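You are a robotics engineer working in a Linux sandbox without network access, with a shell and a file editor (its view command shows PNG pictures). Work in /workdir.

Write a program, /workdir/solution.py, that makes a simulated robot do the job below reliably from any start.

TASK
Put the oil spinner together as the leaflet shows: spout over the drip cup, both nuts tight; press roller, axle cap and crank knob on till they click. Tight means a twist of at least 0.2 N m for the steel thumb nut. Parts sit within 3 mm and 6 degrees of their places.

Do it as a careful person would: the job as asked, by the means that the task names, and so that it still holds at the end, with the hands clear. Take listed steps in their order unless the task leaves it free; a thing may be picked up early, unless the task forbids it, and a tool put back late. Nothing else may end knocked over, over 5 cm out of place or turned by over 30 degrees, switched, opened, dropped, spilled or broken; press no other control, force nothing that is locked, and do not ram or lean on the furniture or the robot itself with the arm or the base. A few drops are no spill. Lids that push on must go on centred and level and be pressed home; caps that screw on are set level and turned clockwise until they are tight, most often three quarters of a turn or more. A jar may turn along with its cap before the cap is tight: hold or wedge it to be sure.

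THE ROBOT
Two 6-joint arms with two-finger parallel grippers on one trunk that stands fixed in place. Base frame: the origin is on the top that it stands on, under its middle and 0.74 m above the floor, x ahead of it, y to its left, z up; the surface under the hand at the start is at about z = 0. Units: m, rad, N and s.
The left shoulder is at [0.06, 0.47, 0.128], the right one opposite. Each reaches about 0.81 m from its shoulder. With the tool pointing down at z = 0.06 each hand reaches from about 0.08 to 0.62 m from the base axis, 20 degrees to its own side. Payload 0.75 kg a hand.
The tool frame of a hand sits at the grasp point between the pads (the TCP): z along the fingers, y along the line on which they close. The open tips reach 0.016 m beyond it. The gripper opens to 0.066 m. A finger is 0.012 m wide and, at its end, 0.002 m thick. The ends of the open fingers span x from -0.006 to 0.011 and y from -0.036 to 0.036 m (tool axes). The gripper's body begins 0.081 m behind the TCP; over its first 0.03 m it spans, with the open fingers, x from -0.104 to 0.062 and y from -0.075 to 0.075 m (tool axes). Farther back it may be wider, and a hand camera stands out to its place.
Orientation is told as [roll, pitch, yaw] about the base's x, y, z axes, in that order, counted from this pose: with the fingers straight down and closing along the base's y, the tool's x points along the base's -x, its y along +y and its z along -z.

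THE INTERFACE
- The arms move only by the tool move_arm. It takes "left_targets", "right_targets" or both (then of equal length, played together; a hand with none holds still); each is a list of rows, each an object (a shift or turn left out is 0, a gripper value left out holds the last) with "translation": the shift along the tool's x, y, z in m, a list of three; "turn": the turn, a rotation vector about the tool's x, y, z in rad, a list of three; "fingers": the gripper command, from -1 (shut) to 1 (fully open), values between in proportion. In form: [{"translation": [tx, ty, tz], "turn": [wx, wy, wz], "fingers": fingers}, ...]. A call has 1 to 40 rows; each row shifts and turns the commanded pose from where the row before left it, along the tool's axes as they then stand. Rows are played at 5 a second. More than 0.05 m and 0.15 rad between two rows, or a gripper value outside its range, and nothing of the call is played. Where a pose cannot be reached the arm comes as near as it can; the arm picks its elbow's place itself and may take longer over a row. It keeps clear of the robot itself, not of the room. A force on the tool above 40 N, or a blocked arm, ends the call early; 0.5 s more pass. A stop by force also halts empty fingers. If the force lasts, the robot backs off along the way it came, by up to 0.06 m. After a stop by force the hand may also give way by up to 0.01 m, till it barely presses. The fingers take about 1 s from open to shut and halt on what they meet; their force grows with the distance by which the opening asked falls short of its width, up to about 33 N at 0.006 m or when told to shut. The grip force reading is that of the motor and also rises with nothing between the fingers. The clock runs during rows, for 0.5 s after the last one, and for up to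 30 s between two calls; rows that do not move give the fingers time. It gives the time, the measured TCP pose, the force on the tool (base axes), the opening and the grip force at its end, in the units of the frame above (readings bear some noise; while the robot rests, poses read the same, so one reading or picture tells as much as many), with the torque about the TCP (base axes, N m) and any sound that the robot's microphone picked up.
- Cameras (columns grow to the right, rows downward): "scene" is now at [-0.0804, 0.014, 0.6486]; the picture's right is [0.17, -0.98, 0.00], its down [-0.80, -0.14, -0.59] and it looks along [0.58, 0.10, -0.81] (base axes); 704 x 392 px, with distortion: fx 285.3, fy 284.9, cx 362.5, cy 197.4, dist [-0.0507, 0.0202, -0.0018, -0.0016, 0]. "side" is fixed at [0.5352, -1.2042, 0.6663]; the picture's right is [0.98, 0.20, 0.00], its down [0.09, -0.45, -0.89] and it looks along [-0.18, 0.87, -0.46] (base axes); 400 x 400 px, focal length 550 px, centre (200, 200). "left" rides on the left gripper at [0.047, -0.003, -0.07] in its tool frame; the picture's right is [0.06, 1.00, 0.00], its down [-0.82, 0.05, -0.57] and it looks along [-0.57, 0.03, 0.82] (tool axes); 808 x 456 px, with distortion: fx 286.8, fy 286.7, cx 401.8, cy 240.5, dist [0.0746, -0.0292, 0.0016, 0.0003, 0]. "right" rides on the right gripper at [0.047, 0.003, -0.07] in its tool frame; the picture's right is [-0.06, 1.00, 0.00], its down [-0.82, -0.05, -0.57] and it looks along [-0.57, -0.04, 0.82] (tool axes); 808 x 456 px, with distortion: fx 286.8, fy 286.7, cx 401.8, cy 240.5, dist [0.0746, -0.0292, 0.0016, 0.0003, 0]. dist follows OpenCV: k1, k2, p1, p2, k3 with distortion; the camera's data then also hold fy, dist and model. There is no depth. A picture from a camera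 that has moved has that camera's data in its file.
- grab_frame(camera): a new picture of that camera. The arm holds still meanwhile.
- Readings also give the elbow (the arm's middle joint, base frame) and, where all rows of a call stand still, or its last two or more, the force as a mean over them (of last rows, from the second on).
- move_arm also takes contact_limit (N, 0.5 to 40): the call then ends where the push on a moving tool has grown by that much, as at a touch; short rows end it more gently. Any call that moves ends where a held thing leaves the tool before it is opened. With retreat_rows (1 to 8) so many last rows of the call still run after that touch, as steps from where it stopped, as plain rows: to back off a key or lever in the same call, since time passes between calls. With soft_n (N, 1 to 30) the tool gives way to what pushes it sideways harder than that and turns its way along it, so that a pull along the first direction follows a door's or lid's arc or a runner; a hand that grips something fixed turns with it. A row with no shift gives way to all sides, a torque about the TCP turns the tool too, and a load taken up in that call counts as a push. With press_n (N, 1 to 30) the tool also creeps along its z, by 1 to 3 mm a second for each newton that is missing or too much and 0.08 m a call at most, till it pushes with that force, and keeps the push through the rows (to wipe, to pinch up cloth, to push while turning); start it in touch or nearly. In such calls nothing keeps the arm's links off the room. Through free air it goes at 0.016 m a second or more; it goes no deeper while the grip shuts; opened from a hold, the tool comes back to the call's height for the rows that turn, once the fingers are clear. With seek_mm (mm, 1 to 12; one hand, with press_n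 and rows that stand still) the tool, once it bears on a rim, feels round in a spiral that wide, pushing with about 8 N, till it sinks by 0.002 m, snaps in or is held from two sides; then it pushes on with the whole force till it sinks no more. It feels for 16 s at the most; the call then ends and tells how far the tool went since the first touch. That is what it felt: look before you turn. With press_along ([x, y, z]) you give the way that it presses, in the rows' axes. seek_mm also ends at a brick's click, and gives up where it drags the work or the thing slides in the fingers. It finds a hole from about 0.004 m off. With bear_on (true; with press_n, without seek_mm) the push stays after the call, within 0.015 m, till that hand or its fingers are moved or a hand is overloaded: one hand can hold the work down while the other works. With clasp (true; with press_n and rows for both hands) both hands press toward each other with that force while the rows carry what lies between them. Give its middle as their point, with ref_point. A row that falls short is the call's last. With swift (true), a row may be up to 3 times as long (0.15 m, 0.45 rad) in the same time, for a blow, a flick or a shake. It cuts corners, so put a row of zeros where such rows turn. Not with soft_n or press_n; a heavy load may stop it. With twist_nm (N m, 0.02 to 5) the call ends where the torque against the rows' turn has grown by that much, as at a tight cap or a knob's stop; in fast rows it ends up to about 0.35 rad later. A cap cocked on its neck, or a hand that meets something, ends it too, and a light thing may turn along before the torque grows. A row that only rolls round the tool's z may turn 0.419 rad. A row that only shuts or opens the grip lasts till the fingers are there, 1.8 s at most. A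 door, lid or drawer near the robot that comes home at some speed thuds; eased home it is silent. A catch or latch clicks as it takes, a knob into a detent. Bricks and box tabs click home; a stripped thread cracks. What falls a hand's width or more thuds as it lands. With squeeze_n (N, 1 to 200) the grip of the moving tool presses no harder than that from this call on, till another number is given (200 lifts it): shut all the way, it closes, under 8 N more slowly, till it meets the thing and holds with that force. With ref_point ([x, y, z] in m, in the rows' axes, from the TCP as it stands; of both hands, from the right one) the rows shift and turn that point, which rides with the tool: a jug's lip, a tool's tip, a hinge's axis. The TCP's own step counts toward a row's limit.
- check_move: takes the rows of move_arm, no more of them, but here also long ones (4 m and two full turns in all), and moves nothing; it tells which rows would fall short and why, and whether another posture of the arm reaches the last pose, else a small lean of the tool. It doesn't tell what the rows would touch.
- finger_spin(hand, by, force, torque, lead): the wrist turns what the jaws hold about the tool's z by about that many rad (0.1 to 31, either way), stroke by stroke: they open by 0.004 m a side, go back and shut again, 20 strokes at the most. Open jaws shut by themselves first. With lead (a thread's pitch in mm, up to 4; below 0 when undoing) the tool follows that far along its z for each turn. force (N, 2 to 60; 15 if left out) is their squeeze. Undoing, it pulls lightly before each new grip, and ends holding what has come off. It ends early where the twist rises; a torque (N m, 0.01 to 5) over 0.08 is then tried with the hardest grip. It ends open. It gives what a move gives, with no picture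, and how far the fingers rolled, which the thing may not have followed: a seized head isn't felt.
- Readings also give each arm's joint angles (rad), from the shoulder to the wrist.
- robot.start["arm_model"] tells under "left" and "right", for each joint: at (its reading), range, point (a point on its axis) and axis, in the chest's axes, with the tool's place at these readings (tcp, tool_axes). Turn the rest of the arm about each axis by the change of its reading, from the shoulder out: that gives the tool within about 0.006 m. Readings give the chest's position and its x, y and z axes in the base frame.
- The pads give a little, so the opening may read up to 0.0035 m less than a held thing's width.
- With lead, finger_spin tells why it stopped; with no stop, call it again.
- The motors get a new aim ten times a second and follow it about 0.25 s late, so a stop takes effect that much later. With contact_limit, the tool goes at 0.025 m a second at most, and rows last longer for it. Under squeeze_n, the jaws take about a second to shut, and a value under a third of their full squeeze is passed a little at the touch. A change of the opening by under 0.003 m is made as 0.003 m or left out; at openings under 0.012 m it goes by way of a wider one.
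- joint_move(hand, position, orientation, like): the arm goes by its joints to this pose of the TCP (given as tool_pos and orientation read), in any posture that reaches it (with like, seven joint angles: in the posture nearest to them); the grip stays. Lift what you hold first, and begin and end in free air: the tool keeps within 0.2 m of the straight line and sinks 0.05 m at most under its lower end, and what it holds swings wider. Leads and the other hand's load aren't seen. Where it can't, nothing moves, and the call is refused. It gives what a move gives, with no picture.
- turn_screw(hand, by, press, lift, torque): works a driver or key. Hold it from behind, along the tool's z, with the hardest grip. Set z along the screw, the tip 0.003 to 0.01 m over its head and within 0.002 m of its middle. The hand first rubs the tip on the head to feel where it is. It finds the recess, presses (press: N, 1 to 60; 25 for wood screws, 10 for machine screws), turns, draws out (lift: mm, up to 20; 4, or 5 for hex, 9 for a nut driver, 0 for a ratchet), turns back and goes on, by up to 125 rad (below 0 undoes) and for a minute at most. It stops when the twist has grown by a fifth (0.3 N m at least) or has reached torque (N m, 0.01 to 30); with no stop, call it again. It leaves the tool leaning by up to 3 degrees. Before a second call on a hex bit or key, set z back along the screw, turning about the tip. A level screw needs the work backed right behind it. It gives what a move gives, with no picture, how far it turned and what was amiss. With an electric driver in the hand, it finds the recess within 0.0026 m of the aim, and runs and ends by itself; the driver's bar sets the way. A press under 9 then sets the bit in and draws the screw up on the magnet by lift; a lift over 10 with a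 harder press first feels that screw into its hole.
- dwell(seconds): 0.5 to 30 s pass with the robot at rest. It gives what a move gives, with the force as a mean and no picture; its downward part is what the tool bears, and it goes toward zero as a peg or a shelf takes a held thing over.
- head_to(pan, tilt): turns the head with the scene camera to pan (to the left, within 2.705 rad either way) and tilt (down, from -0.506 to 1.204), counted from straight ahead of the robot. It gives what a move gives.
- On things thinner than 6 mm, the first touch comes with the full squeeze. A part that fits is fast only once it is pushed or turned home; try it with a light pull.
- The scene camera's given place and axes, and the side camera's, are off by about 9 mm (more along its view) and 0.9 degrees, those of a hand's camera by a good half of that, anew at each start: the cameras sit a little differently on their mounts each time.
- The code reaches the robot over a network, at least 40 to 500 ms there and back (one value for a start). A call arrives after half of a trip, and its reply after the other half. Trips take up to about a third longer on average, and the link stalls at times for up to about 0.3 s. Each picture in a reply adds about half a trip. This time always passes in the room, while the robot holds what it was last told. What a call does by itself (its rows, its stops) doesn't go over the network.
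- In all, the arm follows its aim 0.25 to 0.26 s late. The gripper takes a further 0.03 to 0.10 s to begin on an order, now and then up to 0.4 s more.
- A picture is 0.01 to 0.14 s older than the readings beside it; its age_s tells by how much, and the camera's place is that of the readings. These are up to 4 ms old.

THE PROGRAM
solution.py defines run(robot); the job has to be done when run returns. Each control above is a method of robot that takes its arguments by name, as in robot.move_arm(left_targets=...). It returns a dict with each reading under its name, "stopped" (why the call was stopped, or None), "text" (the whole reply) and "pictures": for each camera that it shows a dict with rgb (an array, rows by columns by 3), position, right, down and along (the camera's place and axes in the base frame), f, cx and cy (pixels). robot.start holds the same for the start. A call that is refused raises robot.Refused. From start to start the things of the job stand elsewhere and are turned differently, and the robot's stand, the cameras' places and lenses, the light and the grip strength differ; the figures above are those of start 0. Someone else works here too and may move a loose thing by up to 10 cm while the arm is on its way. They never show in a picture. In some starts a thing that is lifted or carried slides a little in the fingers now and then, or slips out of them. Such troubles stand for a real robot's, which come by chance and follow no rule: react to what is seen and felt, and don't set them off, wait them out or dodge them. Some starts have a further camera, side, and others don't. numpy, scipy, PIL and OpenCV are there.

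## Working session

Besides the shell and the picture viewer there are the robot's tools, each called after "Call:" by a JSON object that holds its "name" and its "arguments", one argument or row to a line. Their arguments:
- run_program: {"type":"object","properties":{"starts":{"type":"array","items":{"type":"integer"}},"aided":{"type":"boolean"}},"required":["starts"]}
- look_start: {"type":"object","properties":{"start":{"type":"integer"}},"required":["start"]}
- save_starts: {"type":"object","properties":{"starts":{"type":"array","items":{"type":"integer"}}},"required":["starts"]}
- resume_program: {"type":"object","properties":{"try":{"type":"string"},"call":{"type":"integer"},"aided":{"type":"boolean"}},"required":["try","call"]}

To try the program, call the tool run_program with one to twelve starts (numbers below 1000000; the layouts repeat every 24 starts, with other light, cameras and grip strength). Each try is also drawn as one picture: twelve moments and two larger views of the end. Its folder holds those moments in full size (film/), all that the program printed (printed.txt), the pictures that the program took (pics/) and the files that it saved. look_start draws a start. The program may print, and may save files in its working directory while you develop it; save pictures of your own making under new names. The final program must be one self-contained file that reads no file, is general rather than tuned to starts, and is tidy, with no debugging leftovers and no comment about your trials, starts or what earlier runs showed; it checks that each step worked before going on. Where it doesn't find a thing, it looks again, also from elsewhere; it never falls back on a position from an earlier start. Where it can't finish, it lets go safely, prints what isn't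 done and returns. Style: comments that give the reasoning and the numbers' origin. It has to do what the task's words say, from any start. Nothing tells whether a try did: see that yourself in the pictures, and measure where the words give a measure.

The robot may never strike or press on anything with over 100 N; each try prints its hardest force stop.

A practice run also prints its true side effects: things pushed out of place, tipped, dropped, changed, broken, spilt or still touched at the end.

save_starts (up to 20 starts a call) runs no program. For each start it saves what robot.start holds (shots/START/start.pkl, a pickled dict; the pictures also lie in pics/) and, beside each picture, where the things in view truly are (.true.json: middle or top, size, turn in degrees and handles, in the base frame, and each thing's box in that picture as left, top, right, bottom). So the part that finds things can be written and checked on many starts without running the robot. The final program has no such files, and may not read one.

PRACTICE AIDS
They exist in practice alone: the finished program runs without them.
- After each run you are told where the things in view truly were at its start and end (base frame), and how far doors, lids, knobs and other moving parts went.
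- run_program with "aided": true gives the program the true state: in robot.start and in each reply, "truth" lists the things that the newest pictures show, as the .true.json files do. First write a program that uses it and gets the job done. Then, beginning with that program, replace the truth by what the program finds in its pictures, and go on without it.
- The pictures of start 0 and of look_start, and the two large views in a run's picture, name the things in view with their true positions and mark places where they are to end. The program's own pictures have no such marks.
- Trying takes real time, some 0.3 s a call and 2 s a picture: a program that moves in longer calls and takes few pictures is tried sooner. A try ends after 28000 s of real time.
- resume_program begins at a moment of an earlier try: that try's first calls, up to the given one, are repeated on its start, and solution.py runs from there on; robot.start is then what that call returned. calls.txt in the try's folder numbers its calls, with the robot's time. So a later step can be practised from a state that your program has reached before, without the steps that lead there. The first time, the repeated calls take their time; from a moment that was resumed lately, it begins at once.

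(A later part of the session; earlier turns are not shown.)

```bash
cd /workdir && cat src/h_job.py
```

```text
# ---------------------------------------------------------------- the job

@dataclass(eq=False)
class Step:
    """One part's place. Heights are those of its foot, in mm, in the host's frame (the base's if there is none)."""

    part: Part
    x: float
    y: float
    seat: float          # where it comes to rest
    mouth: float         # where it first needs to be centred
    clear: float         # where it is well above what it goes onto
    host: Part = None
    clicks: bool = False

    @property
    def depth(self):
        return (self.mouth - self.seat) * MM

    @property
    def lift(self):
        return (self.clear - self.seat) * MM


STEPS = [
    Step(BUSH, 0, 0, 66, 101, 121),
    Step(CUP, 0, CUP_RING, 14, 18, 75),
    Step(DRUM, 0, 0, 50, 76, 118),
    Step(BASKET, 0, 0, 76, 101, 145),
    Step(LID, 0, 0, 48.5, 96, 115, BASKET),
    Step(SLEEVE, -POST, 0, 108, 168, 188),
    Step(SLEEVE, POST, 0, 108, 168, 188),
    Step(BAR, 0, 0, 148, 172, 191),
    Step(NUT, -POST, 0, 165.4, 168, 188),
    Step(NUT, POST, 0, 165.4, 168, 188),
    Step(WHEEL, AXLE, 0, 10, 41, 58, BAR),
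    Step(ROLLER, 0, 0, 11, 24, 43, BAR, clicks=True),
    Step(CAP, AXLE, 0, 33, 41, 59, BAR, clicks=True),
    Step(KNOB, CRANK, 0, 11, 25, 45, WHEEL, clicks=True)]

HOVER = 3.5 * MM    # over a pin while the part is centred; heights are known to about 1.5 mm
NEARLY_DOWN = 6.5 * MM    # the arm trails its aim by up to 5 mm; a part that is let go falls the rest
PITCH, BAR_TOP = 1.25 * MM, 158 * MM    # of the studs' thread; where the nuts end
# Twists in N m: of a nut that meets the bar, of a tight one, and the most to give it.
SNUG, TIGHT, FIRM = 0.12, 0.21, 0.28
WRIST_FRICTION = 0.05                   # N m; what the last joint reads while it turns a loose nut
INSET = 3 * MM                          # from the tool's axis to the middle of the pads
ATTEMPTS = 7


@dataclass(eq=False)
class Load:
    """A part in the fingers. Frames are in the tool's frame."""

    part: Part
    pose: np.ndarray
    shown: np.ndarray = None    # the pose that fits its picture best, which is off a little but shows any slip
    support: float = 0.0        # of that fit
    view: View = None           # that picture


def slides_of(part):
    """The ways in which the part may move between the pads, in their frame."""
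    if part is DRUM:    # a thin, curved wall also rolls and swivels
        roll, lean, swivel, z = grid(span(-4, 4, 1) * DEG, span(-6, 6, 3) * DEG, span(-7, 7, 1) * DEG, span(-2, 10, 1.5) * MM)
        return shift(z=z) @ spin(X, roll) @ spin(Y, lean) @ spin(Z, swivel)
    most = 51 if part.radius < 20 * MM else 18    # a small part may be cocked by a pin that it has landed on
    lean, x, z = grid(span(-most, most, 3) * DEG, span(-4.5, 4.5, 1.5) * MM, span(-3, 11, 1) * MM)
    return shift(x, 0, z) @ spin(Y, lean)


def likeliest_aim(misses, sight):
    """Where to try a part next, given the places (x, y, height over the pin) where it has landed on its pin.

    It goes on from within about 1.2 mm. From within 3 mm it sinks onto the pin's taper, the deeper the nearer.
    The first aim is least sure along the camera's line of sight.
    """
    steps = span(-6, 6, 0.25) * MM
    places = np.column_stack(grid(steps, steps))
    apart = length(places[:, None] - misses[:, :2])
    tops = misses[:, Z] + 1.2 * np.clip(3 * MM - apart, 0, 2 * MM)
    stray = len(misses) * tops.var(1) / (0.7 * MM) ** 2 + (tops.mean(1) / (1.5 * MM)) ** 2
    odds = ((1 - 0.8 * np.exp(-(apart / (1.2 * MM)) ** 4)).prod(1) * (1 + stray / 5) ** -3
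            / (1 + (length(places - 0.35 * np.outer(places @ sight, sight)) / (2 * MM)) ** 2) ** 2)
    return places[cv2.GaussianBlur(odds.reshape(len(steps), -1), (0, 0), 3).argmax()]


class Job(Bench):
    def __init__(self, robot):
        super().__init__(robot)
        self.failed = []        # tool poses at which something went wrong

    def seat_of(self, step, fitted=None):
        """The part's frame when fitted, in the base's frame."""
        host = next((thing.pose for thing in fitted or self.fitted if thing.part is step.host), EYE)
        return host @ shift(step.x * MM, step.y * MM, step.seat * MM)

    def nearest(self, things, step, seat):
        return min((thing for thing in things if thing.part is step.part), default=None,
                   key=lambda thing: length(thing.middle - (self.base @ seat)[:3, 3]))

    # ------------------------------------------------------------ measuring

    def measure_grip(self, arm, view):
        """Notes how the part sits in the fingers just after they have shut on it.

        One picture tells the lean of a small part badly, so that is taken over from how it stood on the table.
        The drum's thin wall rights itself between the pads, but the drum is large enough to show its lean.
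        """
        held = arm.held
        pad, expected = view.tool @ shift(*pad_of(held.part)), view.tool @ held.pose
        if held.part is DRUM:
            pose = view.best_motion(DRUM.body, expected, pad @ slides_of(DRUM) @ inv(pad))
            found = fit([view], DRUM.body, pose, (2, 1, 5, 0.5, 1, 1), reach=4, expected=expected, pivot=pad)
        else:
            found = fit([view], held.part.body, expected, (0.2, 0.3, 0.5, 1.5, 0.7, 0.5), reach=9, pivot=pad)
        free = fit([view], held.part.body, found.pose, (3, 6, 3, 3, 1, 3), reach=4, pivot=pad)
        note("grip", held.part.name, found.support, found.count, step_of(inv(pad) @ found.pose @ inv(expected) @ pad) / np.repeat([DEG, MM], 3),
             "free", free.support, step_of(inv(pad) @ free.pose @ inv(found.pose) @ pad) / np.repeat([DEG, MM], 3))
        show(view, [(held.part.body, found.pose)])
        held.pose, held.shown = inv(view.tool) @ found.pose, inv(view.tool) @ free.pose
        held.support, held.view = free.support, view

    def track_load(self, arm, view):
        """Brings the held part's pose up to date if it has slid in the fingers; gives the angle that it turned."""
        held, body = arm.held, arm.held.part.body
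        if arm.has_lost_load:
            raise Mishap(f"the {held.part.name} has left the fingers")
        pad, before = view.tool @ shift(*pad_of(held.part)), view.tool @ held.shown
        now = fit([view], body, before, (3, 6, 3, 3, 1, 3), reach=6, pivot=pad)
        if now.support < 0.8 * held.support:
            slid = view.best_motion(body, before, pad @ slides_of(held.part) @ inv(pad))
            other = fit([view], body, slid, (3, 3, 3, 2, 1, 2), reach=4, pivot=pad)
            note("   wide", now.support, other.support, step_of(inv(pad) @ other.pose @ inv(before) @ pad) / np.repeat([DEG, MM], 3))
            now = other if other.support > now.support + 0.12 else now
        points, pixels, normals = view.outline(body, before)
        moved = ((view.project(apply(inv(view.pose) @ now.pose @ inv(before), points)) - pixels) * normals).sum(1)
        # The fit also wanders as light and background change. So the edges that it says have moved are asked.
        gaps, strengths = held.view.edges_near(pixels, normals, 2)
        telling = (abs(moved) > 1.5) & (strengths > 0.3)
        stayed, went = (view.has_edge(pixels + (gaps + way)[:, None] * normals, normals)[telling].sum() for way in (0, moved))
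        note("slip?", held.part.name, now.support, np.sqrt(np.mean(moved ** 2)), step_of(inv(pad) @ now.pose @ inv(before) @ pad) / np.repeat([DEG, MM], 3), arm.opening / MM, "votes", len(points), telling.sum(), stayed, went)
        if went < 1.5 * stayed + 0.05 * len(points):
            return 0.0
        note("SLIPPED")
        slide = inv(view.tool) @ now.pose @ inv(held.shown)
        held.pose, held.shown, held.support, held.view = slide @ held.pose, slide @ held.shown, now.support, view
        return length(step_of(slide)[:3])

    def measure_wheel(self, view=None, screen=Body()):
        """The wheel turns freely, so its crank pin is looked for anew; without a view, from where it shows best."""
        wheel = next(thing for thing in self.fitted if thing.part is WHEEL)
        for _ in range(1 if view else 3):
            seen, others = Thing(WHEEL, self.base @ wheel.pose), screen.joined(self.things(wheel))
            orient(seen, [view or self.look_closely(seen, WHEEL.mark, EYE[None], self.around(wheel))], others)
            note("wheel", seen.oriented, step_of(inv(self.base @ wheel.pose) @ seen.pose) / np.repeat([DEG, MM], 3))
            if seen.oriented or not view:
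                wheel.pose = wheel.pose @ spin(Z, yaw_of(inv(self.base @ wheel.pose) @ seen.pose))
            if seen.oriented:
                break

    def sight_fitted(self, view, step):
        """The latest fitted part as the view shows it: in its seat or higher up its pin. And how much higher."""
        thing = self.fitted[-1]
        self.track_base([view], Body())
        seat, others = self.base @ thing.pose, Body().joined(self.things(thing))
        higher = view.best_motion(step.part.body, seat, shift(z=span(0, step.depth + 10 * MM, 0.5 * MM)), others)
        found, other = (fit([view], step.part.body, pose, (1, 1, 0.01, 0.7, 0.7, 1.5), others, reach=4) for pose in (seat, higher))
        note("   heights", found.support, other.support, (inv(seat) @ found.pose)[Z, 3] / MM, (inv(seat) @ other.pose)[Z, 3] / MM)
        found = other if other.support > found.support + 0.08 else found    # it was felt to go down
        seen = Thing(step.part, found.pose, thing.merit * merit_of(view, step.part, found, others, LENIENT))
        note("seated", step.part.name, seen.merit, found.support, found.count, step_of(inv(seat) @ found.pose) / np.repeat([DEG, MM], 3))
        show(view, [(step.part.body, found.pose), (self.assembly(thing), self.base)])
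        return seen, (inv(seat) @ found.pose)[Z, 3]

    # ------------------------------------------------------------ taking and putting down

    def take(self, thing, move, lift):
        arm, part = move.arm, thing.part
        self.approach(arm, thing.pose @ move.grasp, lift, open_for(part))
        self.measure(thing, arm.look())
        arm.glide(thing.pose @ move.grasp)
        self.measure(thing, arm.look())
        if length(arm.settle(thing.pose @ move.grasp, pad_of(part), 1.5 * MM)) > 4.5 * MM:
            raise Mishap(f"the hand does not get to the {part.name}")
        arm.grip(0, squeeze_n=part.squeeze)
        note("gripped", part.name, arm.opening / MM, arm.reading("finger_force"))
        if not max(part.width / 2, part.width - 4) < arm.opening / MM < part.width + 2:
            raise Mishap(f"the fingers did not shut on the {part.name}")
        grip = inv(arm.pose) @ thing.pose
        self.loose.remove(thing)
        arm.held, arm.moves = Load(part, shift(y=-apply(grip @ move.grasp, pad_of(part))[Y]) @ grip), 0
        self.measure_grip(arm, arm.look())
        arm.withdraw()

    def let_go(self, arm):
        arm.grip(open_for(arm.held.part))
        arm.held, arm.moves = None, 0
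        arm.withdraw()

    def set_down(self, arm, target=None):
        """Puts the held part on the table, at the target or wherever it suits."""
        part, router = arm.held.part, Router.for_held(arm, self.failed)
        stop, grasp, price = router.cheapest_of([router.stop(target, self.room())] if target is not None else [])
        if not np.isfinite(price):
            stop, grasp, price = router.cheapest_of(router.spots(self.room(), part.rests))
        if not np.isfinite(price):
            raise Mishap(f"no place to put the {part.name} down")
        pose = stop.pose @ grasp @ arm.held.pose
        self.approach(arm, pose @ inv(arm.held.pose), stop.lift)
        self.track_load(arm, arm.look())
        arm.glide(shift(z=4 * MM) @ pose @ inv(arm.held.pose))
        arm.glide(shift(z=-1.5 * MM) @ pose @ inv(arm.held.pose), 0.2, free=False)
        self.loose.append(Thing(part, pose))
        self.let_go(arm)
        self.measure(self.loose[-1], arm.look())
        return self.loose[-1]

    def bring(self, thing, step):
        """Gets the thing into a hand that can fit it; gives the last move."""
        for _ in range(4):
            if not thing.oriented:
                self.inspect(thing)
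            room, router = self.room(thing), Router.for_loose(self.arms, thing, self.failed)
            seat = self.base @ self.seat_of(step)
            aside, rise = length((thing.pose - seat)[:2, 3]), (thing.pose - seat)[Z, 3]
            lift = max(lift_for(step.part), step.lift - rise) if aside < 5 * MM else None
            start = router.stop(thing.pose, room.above(thing.bottom), lift)
            move = router.first_move(start, self.goal_for(router, step, room, seat), direct=not thing.askew)
            if move is None:
                break
            note("move", thing.part.name, move.arm.side, move.final, np.arctan2(-(thing.pose @ move.grasp)[Z, X], -(thing.pose @ move.grasp)[Z, Z]) / DEG)
            self.take(thing, move, start.lift)
            if move.final:
                return move
            thing = self.set_down(move.arm, move.target)
        raise Mishap(f"no grip takes the {thing.part.name} to its place")

    def goal_for(self, router, step, room, seat):
        """The router's stop at the step's place."""
        extra = self.wrench_prices(router.grasps[0], room, seat)[:, None] if step.part is NUT else 0.0
        return router.stop(seat, room, step.lift, extra)

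    def wrench_prices(self, grasps, room, seat):
        """For each arm and grasp of a nut, a price for the strokes that it takes. An upright hand only has to roll."""
        tilts = np.arctan2(-grasps[:, Z, X], -grasps[:, Z, Z]).round(6)
        arcs = np.array([[-np.diff(free_arc(arm, room, seat, grasp, open_for(NUT)))[0] if 0 <= tilt < 50 * DEG else 0.0
                          for grasp, tilt in zip(grasps, tilts)] for arm in self.arms])
        prices = 40 / (arcs + 0.01) + 25 * (tilts != 0)
        return np.where(arcs > 0.7, prices - prices.min(), np.inf)

    def make_way(self):
        """Moves to free places those parts that the growing spinner would box in before their turn comes."""
        fitted, waiting = [], list(self.loose)
        for step in STEPS:
            seat = self.seat_of(step, fitted)
            thing = self.nearest(waiting, step, seat)
            if thing:
                waiting.remove(thing)
                spinner = [(BASE, self.base)] + [(other.part.body, self.base @ other.pose) for other in fitted]
                router = Router.for_loose(self.arms, thing, self.failed)
                later = self.room(things=spinner + [(other.part.body, other.pose) for other in waiting])
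                price = router.cheapest_of([router.stop(thing.pose, later)])[2]
                note("later", thing.part.name, price)
                if price > 4 and router.cheapest_of([router.stop(thing.pose, self.room(thing))])[2] < price - 1:
                    if not thing.oriented and thing.lean:
                        self.inspect(thing)
                    start = router.stop(thing.pose, self.room(thing))
< truncated lines 269-334 >
...free=False)
                note("in2", (height() - step.depth) / MM, step_of(inv(seat()) @ arm.pose @ held.pose) / np.repeat([DEG, MM], 3), arm.reading("contact_force"))
            if height() < entered:
                break
            note("BLOCKED")
            misses.append(place() - (0, 0, step.depth))
            arm.glide(tool_at(step.depth + 3 * HOVER, aside), 0.3)
            aside = likeliest_aim(np.array(misses), unit((inv(seat()) @ arm.pose)[:2, X]))
        else:
            raise Mishap(f"the {part.name} does not go onto its pin")
        if step.depth > 8 * MM:
            arm.glide(tool_at(0, aside), 0.2, free=False)
            note("down", step_of(inv(seat()) @ arm.pose @ held.pose) / np.repeat([DEG, MM], 3), arm.reading("contact_force"))
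        # A part that binds on its pins is worked down by small moves to all sides.
        for way in np.arange(8) * 135 * DEG:
            if part is not DRUM and not step.clicks and height() > 3 * MM:
                lean = step_of(inv(seat()) @ arm.pose @ held.pose)[:3]
                wish = nudge(np.r_[-lean, 2 * MM * np.cos(way), 2 * MM * np.sin(way), -2 * MM])
                arm.glide(seat() @ shift(*aside) @ wish @ inv(held.pose), 0.3, free=False)
                note("JIGGLE", way / DEG, step_of(inv(seat()) @ arm.pose @ held.pose) / np.repeat([DEG, MM], 3), arm.reading("contact_force"))
        # The fork leaves the spout two degrees either way, and holds it 13 mm up if it lands on a prong.
        for turn in np.array([3, -3, 6, -6, 9, -9]) * DEG:
            if part is DRUM and height() > NEARLY_DOWN:
                note("FORK", turn / DEG)
                arm.glide(tool_at(18 * MM), 0.3, free=False)
                heading = turn
                arm.glide(tool_at(18 * MM), 0.2, free=False)
                arm.glide(tool_at(0), 0.2, free=False)
        if height() > NEARLY_DOWN:
            raise Mishap(f"the {part.name} does not go all the way down")
        if step.clicks:
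            self.press(arm, tool_at(0, aside))

    def press(self, arm, home):
        """Aims deeper and deeper below the home pose until the part clicks; the wrist is kept from giving way."""
        wish = home
        while "snap" not in self.link.heard:
            if arm.reading("contact_force")[Z] > 34 or (home - wish)[Z, 3] > 60 * MM or self.link.reply["stopped"]:
                raise Mishap(f"the {arm.held.part.name} does not click")
            righting = nudge(np.r_[0.5 * step_of(home @ inv(arm.pose))[:3], 0, 0, -4 * MM])
            wish = about(apply(wish @ arm.held.pose, (0, 0, 0)), righting) @ wish
            arm.drive(arm.solve(wish)[0], free=False)
            note("press", (home - wish)[Z, 3] / MM, step_of(inv(home @ arm.held.pose) @ arm.pose @ arm.held.pose) / np.repeat([DEG, MM], 3), arm.reading("contact_force"))
        arm.drive(arm.solve(home)[0], free=False)

    def tighten(self, step, arm=None, grasp=None):
        """Screws the latest nut down in strokes: the one that the arm has just set on, or one let go half way."""
        nut, opening = self.fitted[-1], open_for(NUT)
        room, seat = self.room(nut), self.base @ self.seat_of(step)
        if arm is None:
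            grasps = grasps_of(NUT, TILTS)[0][0]
            number, tilt = divmod(self.wrench_prices(grasps, room, seat).argmin(), len(grasps))
            arm, grasp = self.arms[number], grasps[tilt]
        upright = grasp[Z, Z] < -0.999
        high, low = free_arc(arm, room, seat, grasp, opening)
        if high - low < 0.65:
            raise Mishap("there is no room to turn the nut")

        def hand(heading, rise=0.0, inset=0.0):
            return self.base @ nut.pose @ spin(Z, heading) @ shift(z=rise) @ grasp @ shift(-inset)

        def heading():
            return low - 0.2 + (yaw_of(inv(self.base @ nut.pose) @ arm.pose @ inv(grasp)) - low + 0.2) % (2 * np.pi)

        def swing(end, rate, rise=0.0, inset=0.0):
            start = heading()
            path = arm.solve(hand(start + eased(int(abs(end - start) / rate) + 2) * (end - start), rise, inset))[0]
            if upright and not rise:    # only the last joint has to move
                path = np.c_[np.tile(arm.angles[:5], (len(path), 1)), path[:, 5]]
            return path

        def turns_left():
            return (nut.pose[Z, 3] - BAR_TOP) / PITCH

        def twist():
            """Only the torque about the tool's own axis is free of the other joints' friction."""
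            axis = arm.pose[:3, Z]
            return (-axis @ arm.reading("wrist_torque") - WRIST_FRICTION) / -axis[Z]

        def give_way():
            """The nut centres the shut fingers. If that pulls the hand aside, the base is not where it was thought."""
            aside = (inv(hand(heading())) @ arm.pose)[Y, 3]
            self.base = shift(*0.6 * aside * arm.pose[:2, Y]) @ self.base

        def sight_nut():
            """The strokes of a tilted hand can drag the base along."""
            view, others = arm.look(), Body().joined(self.things(nut))
            seen = weigh(view, Thing(NUT, self.base @ nut.pose), others, 3, height=1)
            note("   nut", seen.merit, (seen.pose - self.base @ nut.pose)[:3, 3] / MM)
            if seen.merit < 0.7 * CONVINCING:
                raise Mishap("the nut is not to be seen on its stud")
            self.base = shift(*0.7 * (seen.pose - self.base @ nut.pose)[:2, 3]) @ self.base

        def regrip(room_needed, inset=0.0):
            arm.grip(opening)
            if heading() - low < room_needed and upright:
                arm.drive(swing(high, 0.4))
            elif heading() - low < room_needed:
                arm.drive(np.vstack([arm.straight(hand(heading(), 18 * MM)), swing(high, 0.13, 18 * MM)]))
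                sight_nut()
                arm.glide(hand(high), 0.3)
            for _ in range(3):
                miss = arm.settle(hand(min(heading(), high), inset=inset), pad_of(NUT), 0.7 * MM, 4 * DEG)
                if length(miss) < 3 * MM:
                    break
            else:
                raise Mishap("the hand does not get to the nut")
            arm.grip(0)
            note("   regrip", miss / MM, arm.opening / MM, arm.reading("wrist_torque"))
            if abs(arm.opening / MM - NUT.width) > 3:
                nut.merit /= 2    # it now takes a clearer picture to believe that it is there
                raise Mishap("the fingers did not shut on the nut")
            give_way()

        def stroke(turn, rise=0.0):
            """Whether the nut has met resistance."""
            start = heading()
            path = swing(max(start - turn, low), 0.4 if upright and turn > 1 and not rise else 0.12, rise)
            stopped = arm.drive(path, free=False, twist_nm=SNUG)["stopped"]
            nut.pose[Z, 3] = max(nut.pose[Z, 3] - (start - heading()) / (2 * np.pi) * PITCH, BAR_TOP)
            note("stroke", start - heading(), turns_left(), (stopped or "")[:50], twist(), arm.reading("wrist_torque"), arm.reading("contact_force"),
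                 step_of(inv(hand(heading())) @ arm.pose) / np.repeat([DEG, MM], 3), arm.opening / MM)
            give_way()
            return bool(stopped) or twist() > SNUG

        def wring():
            """Turns on in small steps, over one of the nut's twelve flats at most; gives the greatest twist.

            The pads slip at about 0.26 N m, and then the nut rolls along them. So it is held in their middle.
            """
            regrip(0.6, INSET)
            start, most = heading(), 0.0
            for turn in span(0.075, 0.6, 0.075):
                arm.drive(swing(start - turn, 0.1, inset=INSET), free=False)
                note("   wring", start - heading(), twist(), arm.reading("wrist_torque"), arm.reading("contact_force"), step_of(inv(hand(heading(), inset=INSET)) @ arm.pose)[3:] / MM, arm.opening / MM)
                slipping, most = twist() < most + 0.01, max(twist(), most)
                if most > FIRM or (slipping and most > TIGHT + 0.03):
                    break
            return most

        if arm.held:
            arm.held = None
            stroke(3.0, -3 * MM)    # pressing lightly, for the thread to catch
        else:
            self.approach(arm, hand(high), step.lift, opening)
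            sight_nut()
            arm.glide(hand(high), 0.3)
            regrip(0)
        # The last third of a turn is made in short strokes. The thread may have caught up to two turns late.
        wrings = []
        for _ in range(int(turns_left() * 2 * np.pi / (high - low)) + 40):
            if heading() - low < 0.3:
                regrip(0.3)
            if stroke(max((turns_left() - 0.35) * 2 * np.pi, 0.5)):
                for _ in range(2 if turns_left() < 1 else 0):
                    wrings.append(wring())
                    if wrings[-1] > FIRM or sum(most > TIGHT for most in wrings) > 1:
                        arm.grip(opening)
                        arm.withdraw()
                        return self.follow_base()    # the twist may have turned it
                regrip(0.6)
        raise Mishap("the nut does not get tight")

    def place(self, step):
        """Fetches the step's part and puts it in its place; a nut is screwed down, too."""
        self.recount()
        if step.host is WHEEL:
            self.measure_wheel()
        part, seat = step.part, self.base @ self.seat_of(step)
        thing = self.nearest(self.loose, step, self.seat_of(step))
        if thing is None:
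            raise Mishap(f"the {part.name} is nowhere to be seen")
        aside, rise = length((thing.pose - seat)[:2, 3]), (thing.pose - seat)[Z, 3]
        if part is NUT and aside < 6 * MM and -10 * MM < rise < 1.5 * MM and lean_of(thing.pose) < 10 * DEG:
            self.loose.remove(thing)    # it is on its thread after all, and must not be pulled at
            self.fitted.append(Thing(part, shift(z=rise) @ self.seat_of(step)))
            return self.tighten(step)
        move = self.bring(thing, step)
        arm, heading = move.arm, 0.0
        wrench = spin(Z, -yaw_of(move.grasp @ DOWNWARD)) @ move.grasp
        if part is NUT:
            heading = free_arc(arm, self.room(), seat, wrench, open_for(NUT))[0] - yaw_of(move.grasp @ DOWNWARD)
        elif part.is_round:
            router = Router.for_held(arm, self.failed)
            _, grasp, price = router.cheapest_of([router.stop(seat, self.room(), step.lift)])
            if not np.isfinite(price):
                raise Mishap(f"the {part.name} cannot be fitted with this grip")
            heading = yaw_of(grasp @ arm.held.pose)
        self.link.heard = ""
        try:
            self.mount(arm, step, heading)
        except Mishap:
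            if arm.errand and arm.has_lost_load:    # it may have dropped onto its pin; the check will tell
                self.fitted.append(Thing(part, self.seat_of(step)))
            raise
        self.fitted.append(Thing(part, self.seat_of(step)))
        if part is NUT:    # its twist is proof enough that it sits
            self.tighten(step, arm, wrench)
        else:
            self.let_go(arm)
            self.check(step, arm.look())

    def check(self, step, view=None):
        """Makes sure that the part sits in its place; else it counts as a loose one again."""
        thing, sights = self.fitted[-1], []
        for attempt in range(3):
            if attempt == 1:
                self.follow_base()
            placed = Thing(step.part, self.base @ thing.pose)
            view = view or self.look_closely(placed, step.part.body, EYE[None], self.around(thing))
            sights.append(self.sight_fitted(view, step))
            seen, rise = sights[-1]
            if seen.merit > 0.8 * CONVINCING and rise < 3.5 * MM:    # heights are seen to about 2.5 mm
                break
            view = None
        else:
            note("NOT SEATED")
            self.fitted.pop()
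            seen, rise = max(sights, key=lambda sight: sight[0].merit)
            if seen.merit > CONVINCING:
                self.loose.append(seen)
            self.last_seen, self.tumbled = seen.middle, True
            raise Mishap(f"the {step.part.name} does not sit in its place")
        if step.part is DRUM:
            view = self.look_closely(placed, DRUM.mark, EYE[None], self.around(thing))
            orient(placed, [view], self.around(thing))
            note("drum yaw", placed.oriented, step_of(inv(self.base @ thing.pose) @ placed.pose) / np.repeat([DEG, MM], 3))
            if placed.oriented and abs(yaw_of(inv(self.base) @ placed.pose)) > 12 * DEG:    # beside the fork
                self.fitted.pop()
                self.loose.append(placed)
                raise Mishap("the spout is not over the cup")

    def do(self, step):
        """Does the step, or what is left of it."""
        if len(self.fitted) > STEPS.index(step):
            self.check(step)
            if step.part is NUT:
                self.tighten(step)
            elif step.clicks and "snap" not in self.link.heard:
                self.loose.append(Thing(step.part, self.base @ self.fitted.pop().pose))
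        if len(self.fitted) == STEPS.index(step):
            self.place(step)

    # ------------------------------------------------------------ when things go wrong

    def recount(self):
        """Searches for the parts that are neither fitted nor known to lie somewhere."""
        missing = [step.part for step in STEPS]
        for thing in self.loose + self.fitted:
            missing.remove(thing.part)
        if missing:
            self.search(missing)

    def clear_hands(self):
        """Gets both hands empty and up in the free air."""
        for arm in self.arms:
            if arm.has_lost_load:
                self.last_seen, self.tumbled, arm.held = arm.pose[:3, 3], True, None
            if arm.errand:
                self.failed.append(arm.errand[0])
                if not arm.held:
                    arm.grip(min(max(arm.opening + 2 * PLAY, 40 * MM), FULL_OPENING))
                arm.withdraw(free=False)
            if arm.held:
                thing = self.set_down(arm)
                thing.oriented = thing.part.mark is None
        if self.base is not None:
            self.go_home()

    def persist(self, action, *arguments):
        """Whether the action has worked in the end. After a mishap it begins anew with clear hands."""
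        for attempt in range(ATTEMPTS):
            try:
                if attempt:
                    self.clear_hands()
                if attempt and self.head is not None:
                    self.follow_base()
                action(*arguments)
                return True
            except (Mishap, ValueError, LookupError) as trouble:    # the last two from a picture that shows nothing
                print(f"Trouble: {trouble}.")
                note("MISHAP", trouble, "" if isinstance(trouble, Mishap) else traceback.format_exc())
        return False
```

```bash
cd /workdir && sed -n 268,336p src/h_job.py; cat src/i_run.py; cat dev/z_job.py dev/z_note.py
```

```text
                    start = router.stop(thing.pose, self.room(thing))
                    goal = router.stop(self.base @ seat, self.room(things=spinner + self.things(thing)[1:]), step.lift)
                    move = router.first_move(start, goal, direct=False)
                    if move:
                        self.take(thing, move, start.lift)
                        waiting.append(self.set_down(move.arm, move.target))
                        waiting[-1].oriented = thing.oriented
            fitted.append(Thing(step.part, seat))

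    # ------------------------------------------------------------ fitting

    def mount(self, arm, step, heading):
        """Centres the held part over its place and lowers it there."""
        held, part, drift = arm.held, step.part, np.zeros(2)

        def seat():
            return shift(*drift) @ self.base @ self.seat_of(step) @ spin(Z, heading)

        def tool_at(height, aside=(0, 0)):
            return seat() @ shift(*aside, height) @ inv(held.pose)

        def place():
            return (inv(seat()) @ arm.pose @ held.pose)[:3, 3]

        def height():
            return place()[Z]

        def measure():
            """Whether the hand's camera makes out the base past the part.

            What is left of the arm's errors shows as a drift of the spinner round the seat, and is allowed for.
            """
            view = arm.look()
            if self.track_load(arm, view) > 8 * DEG:    # more than the way in was planned for
                raise Mishap(f"the {part.name} has turned in the fingers")
            screen = Body().joined([(part.body, view.tool @ held.pose)])
            seen = self.track_base([view], screen)
            if step.host is WHEEL:
                self.measure_wheel(view, screen)
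            pivot = self.base @ self.seat_of(step)
            near = fit([view], self.assembly(), self.base, (0.01, 0.01, 0.2, 1.5, 1.5, 1), screen, pivot=pivot)
            drift[:] = (near.pose @ self.seat_of(step) - pivot)[:2, 3] * (near.support > 0.4)
            note("   drift", near.support, near.count, (near.pose @ self.seat_of(step) - pivot)[:3, 3] / MM)
            show(view, [(part.body, view.tool @ held.pose), (self.assembly(), near.pose)])
            note("   off", step_of(inv(seat()) @ view.tool @ held.pose) / np.repeat([DEG, MM], 3))
            return seen

        self.approach(arm, tool_at(0), step.lift)
        if not measure() and self.spot_base():
            raise Mishap("the base has been moved")
        # Aiming 9 mm down the pin presses with some 10 N if the part lands on top, which its grip still bears.
        # A part that has gone on trails that aim by up to 2.5 mm; one that has not stays on the pin's taper.
        entered = max(step.depth - 5.5 * MM, min(step.depth, 4 * MM))
        aside, misses = (0, 0), []
        for _ in range(10):
            arm.glide(tool_at(step.depth + 2 * HOVER, aside), 0.3)    # a long way down may overshoot by 6 mm
            measure()
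            miss = arm.settle(tool_at(step.depth + HOVER, aside), held.pose[:3, 3], 0.7 * MM, (2 if part.is_round else 0.3) * DEG)
            note("settled", length(miss[:2]) / MM, (height() - step.depth) / MM)
            if length(miss[:2]) > 1.3 * MM:    # it has sunk onto the pin on its way
                note("RESETTLE")
                continue
            arm.glide(tool_at(max(step.depth - 9 * MM, -2 * MM), aside), 0.15, free=False)
            note("in", (height() - step.depth) / MM, step_of(inv(seat()) @ arm.pose @ held.pose) / np.repeat([DEG, MM], 3), arm.reading("contact_force"))
            if entered < height() < step.depth - 2.5 * MM:    # on the taper, or only trailing: the same push tells
                aside = place()[:2]
                arm.glide(tool_at(height() - 8 * MM, aside), 0.15, free=False)
                note("in2", (height() - step.depth) / MM, step_of(inv(seat()) @ arm.pose @ held.pose) / np.repeat([DEG, MM], 3), arm.reading("contact_force"))
            if height() < entered:
def run(robot):
    job, left = Job(robot), list(STEPS)
    if job.persist(job.survey, [step.part for step in STEPS]):
        job.persist(job.make_way)
        while left and job.persist(job.do, left[0]):
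            left.pop(0)
    if not job.persist(job.clear_hands):
        print("Not done: the hands could not be brought clear.")
    if left:
        print("Not done:", ", ".join(step.part.name for step in left) + ".")
    else:
        print("The oil spinner is put together.")
import os
WATCH=[None];SHOWN=[0];CALLS=[0];JOB=[None]
def show(view,items,scale=1.5):
    im=cv2.resize(view.rgb.clip(0,255).astype(np.uint8)[...,::-1],None,fx=scale,fy=scale,interpolation=cv2.INTER_CUBIC)
    for k,(body,pose) in enumerate(items):
        others=Body().joined([it for j,it in enumerate(items) if j!=k])
        for p in view.outline(body,pose,others)[1]:
            u,v=np.round((p+0.5)*scale-0.5).astype(int);im[v,u]=[(0,0,255),(255,255,0),(255,0,255)][k%3]
    cv2.imwrite(f'v{CALLS[0]:04d}_{SHOWN[0]:03d}.jpg',im,[1,90]);note(f'      [v{CALLS[0]:04d}_{SHOWN[0]:03d}]');SHOWN[0]+=1
_init=View.__init__
def _keep(s,picture,opening=None): _init(s,picture,opening);s.picture=picture
View.__init__=_keep
def dump(tag,views,*rest):
    if not views: return
    light=[(v.picture,v.opening,v.pose,v.mount,v.tool) for v in views]
    rest=[[([p for p in NAMES.values() if p.body is b]+[None])[0:1]+[q] for b,q in r] if isinstance(r,list) and r and isinstance(r[0],tuple) else r for r in rest]
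    P(open(f'{tag}{CALLS[0]:04d}.pkl','wb')).dump((light,rest,JOB[0].link.robot.truth,JOB[0].base));note('dumped',tag,CALLS[0])
    for t in JOB[0].link.robot.truth.values():
        if NAMES.get(t['name']) is WATCH[0]: note('   TRUE',t['name'],np.array(t['centre'])/MM,'tilt',t['tilt'],t['foot_top_z'])
DICE=np.random.default_rng(int(time.time()));DROPPED=set()
class Spy:
    def __init__(s,robot): s.r=robot;s.start=robot.start;s.Refused=robot.Refused;s.truth={}
    def __getattr__(s,name):
        f=getattr(s.r,name)
        def g(**k):
            b=JOB[0];arm=b and name=='move_arm' and next((a for a in b.arms if a.held and a.side+'_targets' in k),None)
            if arm and not arm.errand and len(k[arm.side+'_targets'])>9 and arm.held.part.name in DROPS and len(b.fitted) not in DROPPED:
                rows=k[arm.side+'_targets'];n=int(len(rows)*DICE.uniform(*DROPAT));DROPPED.add(len(b.fitted))
                rows=rows[:n+3];rows[n]=dict(rows[n],fingers=min(1,(arm.opening+0.016)/0.033-1))
                f(**{arm.side+'_targets':rows});r=f(**{arm.side+'_targets':[{'fingers':-1}]});CALLS[0]+=2
                arm.aim=frame(Rotation.from_euler("xyz",r[arm.side+"_orientation"]).as_matrix(),r[arm.side+"_tool_pos"])@DOWNWARD
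                r=s.r.joint_move(hand=arm.side,position=list(r[arm.side+"_tool_pos"]),orientation=list(r[arm.side+"_orientation"]));CALLS[0]+=1
                b.link.reply=r;note('   >> DROPPED',arm.held.part.name,n,arm.pose[:3,3]/MM,(inv(b.base)@arm.pose)[:3,3]/MM)
                return dict(r,stopped='dropped on purpose')
            r=f(**k);CALLS[0]+=1
            for i,t in enumerate(r.get('truth',[]) if name=='grab_frame' else []): s.truth[t['name'],sum(u['name']==t['name'] for u in r['truth'][:i])]=t
            s.last=r
            extra=[l for l in r['text'].split('\n') if l and 'joints allow' not in l and not l.startswith(('time_s','left_','right_','chest','head ','stops so far'))]
            if extra and name!='grab_frame': note('   >>',CALLS[0],name,' | '.join(extra).replace('; the commanded pose is now the measured one','')[:300])
            b=JOB[0]
            if name=='grab_frame' and WATCH[0] and b:
                for t in r.get('truth',[]):
                    if t['name']=='spinner base': s.base=t
                for t in r.get('truth',[]):
                    if NAMES.get(t['name']) is WATCH[0] and hasattr(s,'base'):
                        B=shift(*s.base['centre'][:2])@spin(Z,s.base['yaw']*DEG)@shift(y=0.041)
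                        c=apply(inv(B),t['centre']);txt=''
                        for a in b.arms:
                            if a.held:
                                e=apply(b.base,c)-apply(a.pose@a.held.pose,(0,0,a.held.part.height/2))
                                if length(e)<0.03: txt=f' inhand err {e/MM}'
                        if length(c[:2])<0.14 or txt: note('      T',c/MM,'tilt',t['tilt'],'yaw',t['yaw']-s.base['yaw'],t['foot_top_z'],'B',s.base['centre'][:2],s.base['yaw'],txt)
            return r
        return g
class P(pickle.Pickler):
    def persistent_id(s,o):
        if isinstance(o,type) and o.__name__ in ('Job','Arm','Link','Thing','Load'): return ('cls',o.__name__)
        if isinstance(o,Part): return ('part',o.name)
        if isinstance(o,Step): return ('step',STEPS.index(o))
        if isinstance(o,Spy): return ('robot',0)
def save(b,k):
    P(open(f'state{k:02d}.pkl','wb')).dump(dict(k=k,calls=CALLS[0],job=b));note('==== step',k,'call',CALLS[0],'time',b.link.reply['time_s'],'cpu',time.process_time())
def restore(robot,f):
    class U(pickle.Unpickler):
        def persistent_load(s,i): return {'cls':lambda:globals()[i[1]],'part':lambda:{p.name:p for p in NAMES.values()}[i[1]],'step':lambda:STEPS[i[1]],'robot':lambda:robot}[i[0]]()
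    st=U(open(f,'rb')).load();CALLS[0]=st['calls']
    return st['job'],st['k']
def run(robot):
    robot=Spy(robot)
    try:
        if RESUME:
            best=min(RESUME.split(','),key=lambda f:abs(restore(robot,f)[0].link.reply['time_s']-robot.start['time_s']));note(best)
            b,first=restore(robot,best);b.link.call('dwell',seconds=0.5);JOB[0]=b
        else:
            b=JOB[0]=Job(robot);first=0
            assert b.persist(b.survey,[s.part for s in STEPS]);note('surveyed',b.link.reply['time_s'],'cpu',time.process_time())
            b.persist(b.make_way)
        for k in range(first,LAST):
            save(b,k);WATCH[0]=STEPS[k].part
            assert b.persist(b.do,STEPS[k])
        save(b,LAST)
        b.persist(b.clear_hands);robot.grab_frame(camera='scene')
    except Exception:
        note(traceback.format_exc());print(traceback.format_exc()[-300:])
import pickle,time,traceback
np.set_printoptions(precision=2,suppress=True,linewidth=200)
LOGF=[]
def note(*a):
    if not LOGF: LOGF.append(open('log.txt','w'))
    print(*[f'{x:.2f}' if isinstance(x,(float,np.floating)) else x for x in a],flush=True,file=LOGF[0])
NAMES={'drip cup':CUP,'bearing bush':BUSH,'spinner drum':DRUM,'spinner basket':BASKET,'spinner lid':LID,'spacer sleeve':SLEEVE,'bridge bar':BAR,'hand wheel':WHEEL,'steel thumb nut':NUT,'drive roller':ROLLER,'axle cap':CAP,'crank knob':KNOB}
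def layout(ts):
    things=[];base=leaf=None
    for t in ts:
        P=shift(*t['centre'][:2])@spin(Z,t['yaw']*DEG)
        if t['name']=='spinner base': base=P@shift(y=0.041)
        elif 'leaflet' in t['name']: leaf=P@spin(Z,90*DEG)@shift(-0.0965)
        elif t['name'] in NAMES:
            p=NAMES[t['name']]
            if p is DRUM: P=P@shift(y=0.013)
            things.append(Thing(p,P@p.resting(LYING if p is KNOB else UPRIGHT)))
    return base,leaf,things

import sys as _sys,types as _types
if __name__ not in _sys.modules or _sys.modules[__name__].__dict__ is not globals():
    class _M(_types.ModuleType):
        def __getattr__(s,n): return globals()[n]
    _sys.modules[__name__]=_M(__name__)
SETTLELOG=4
```

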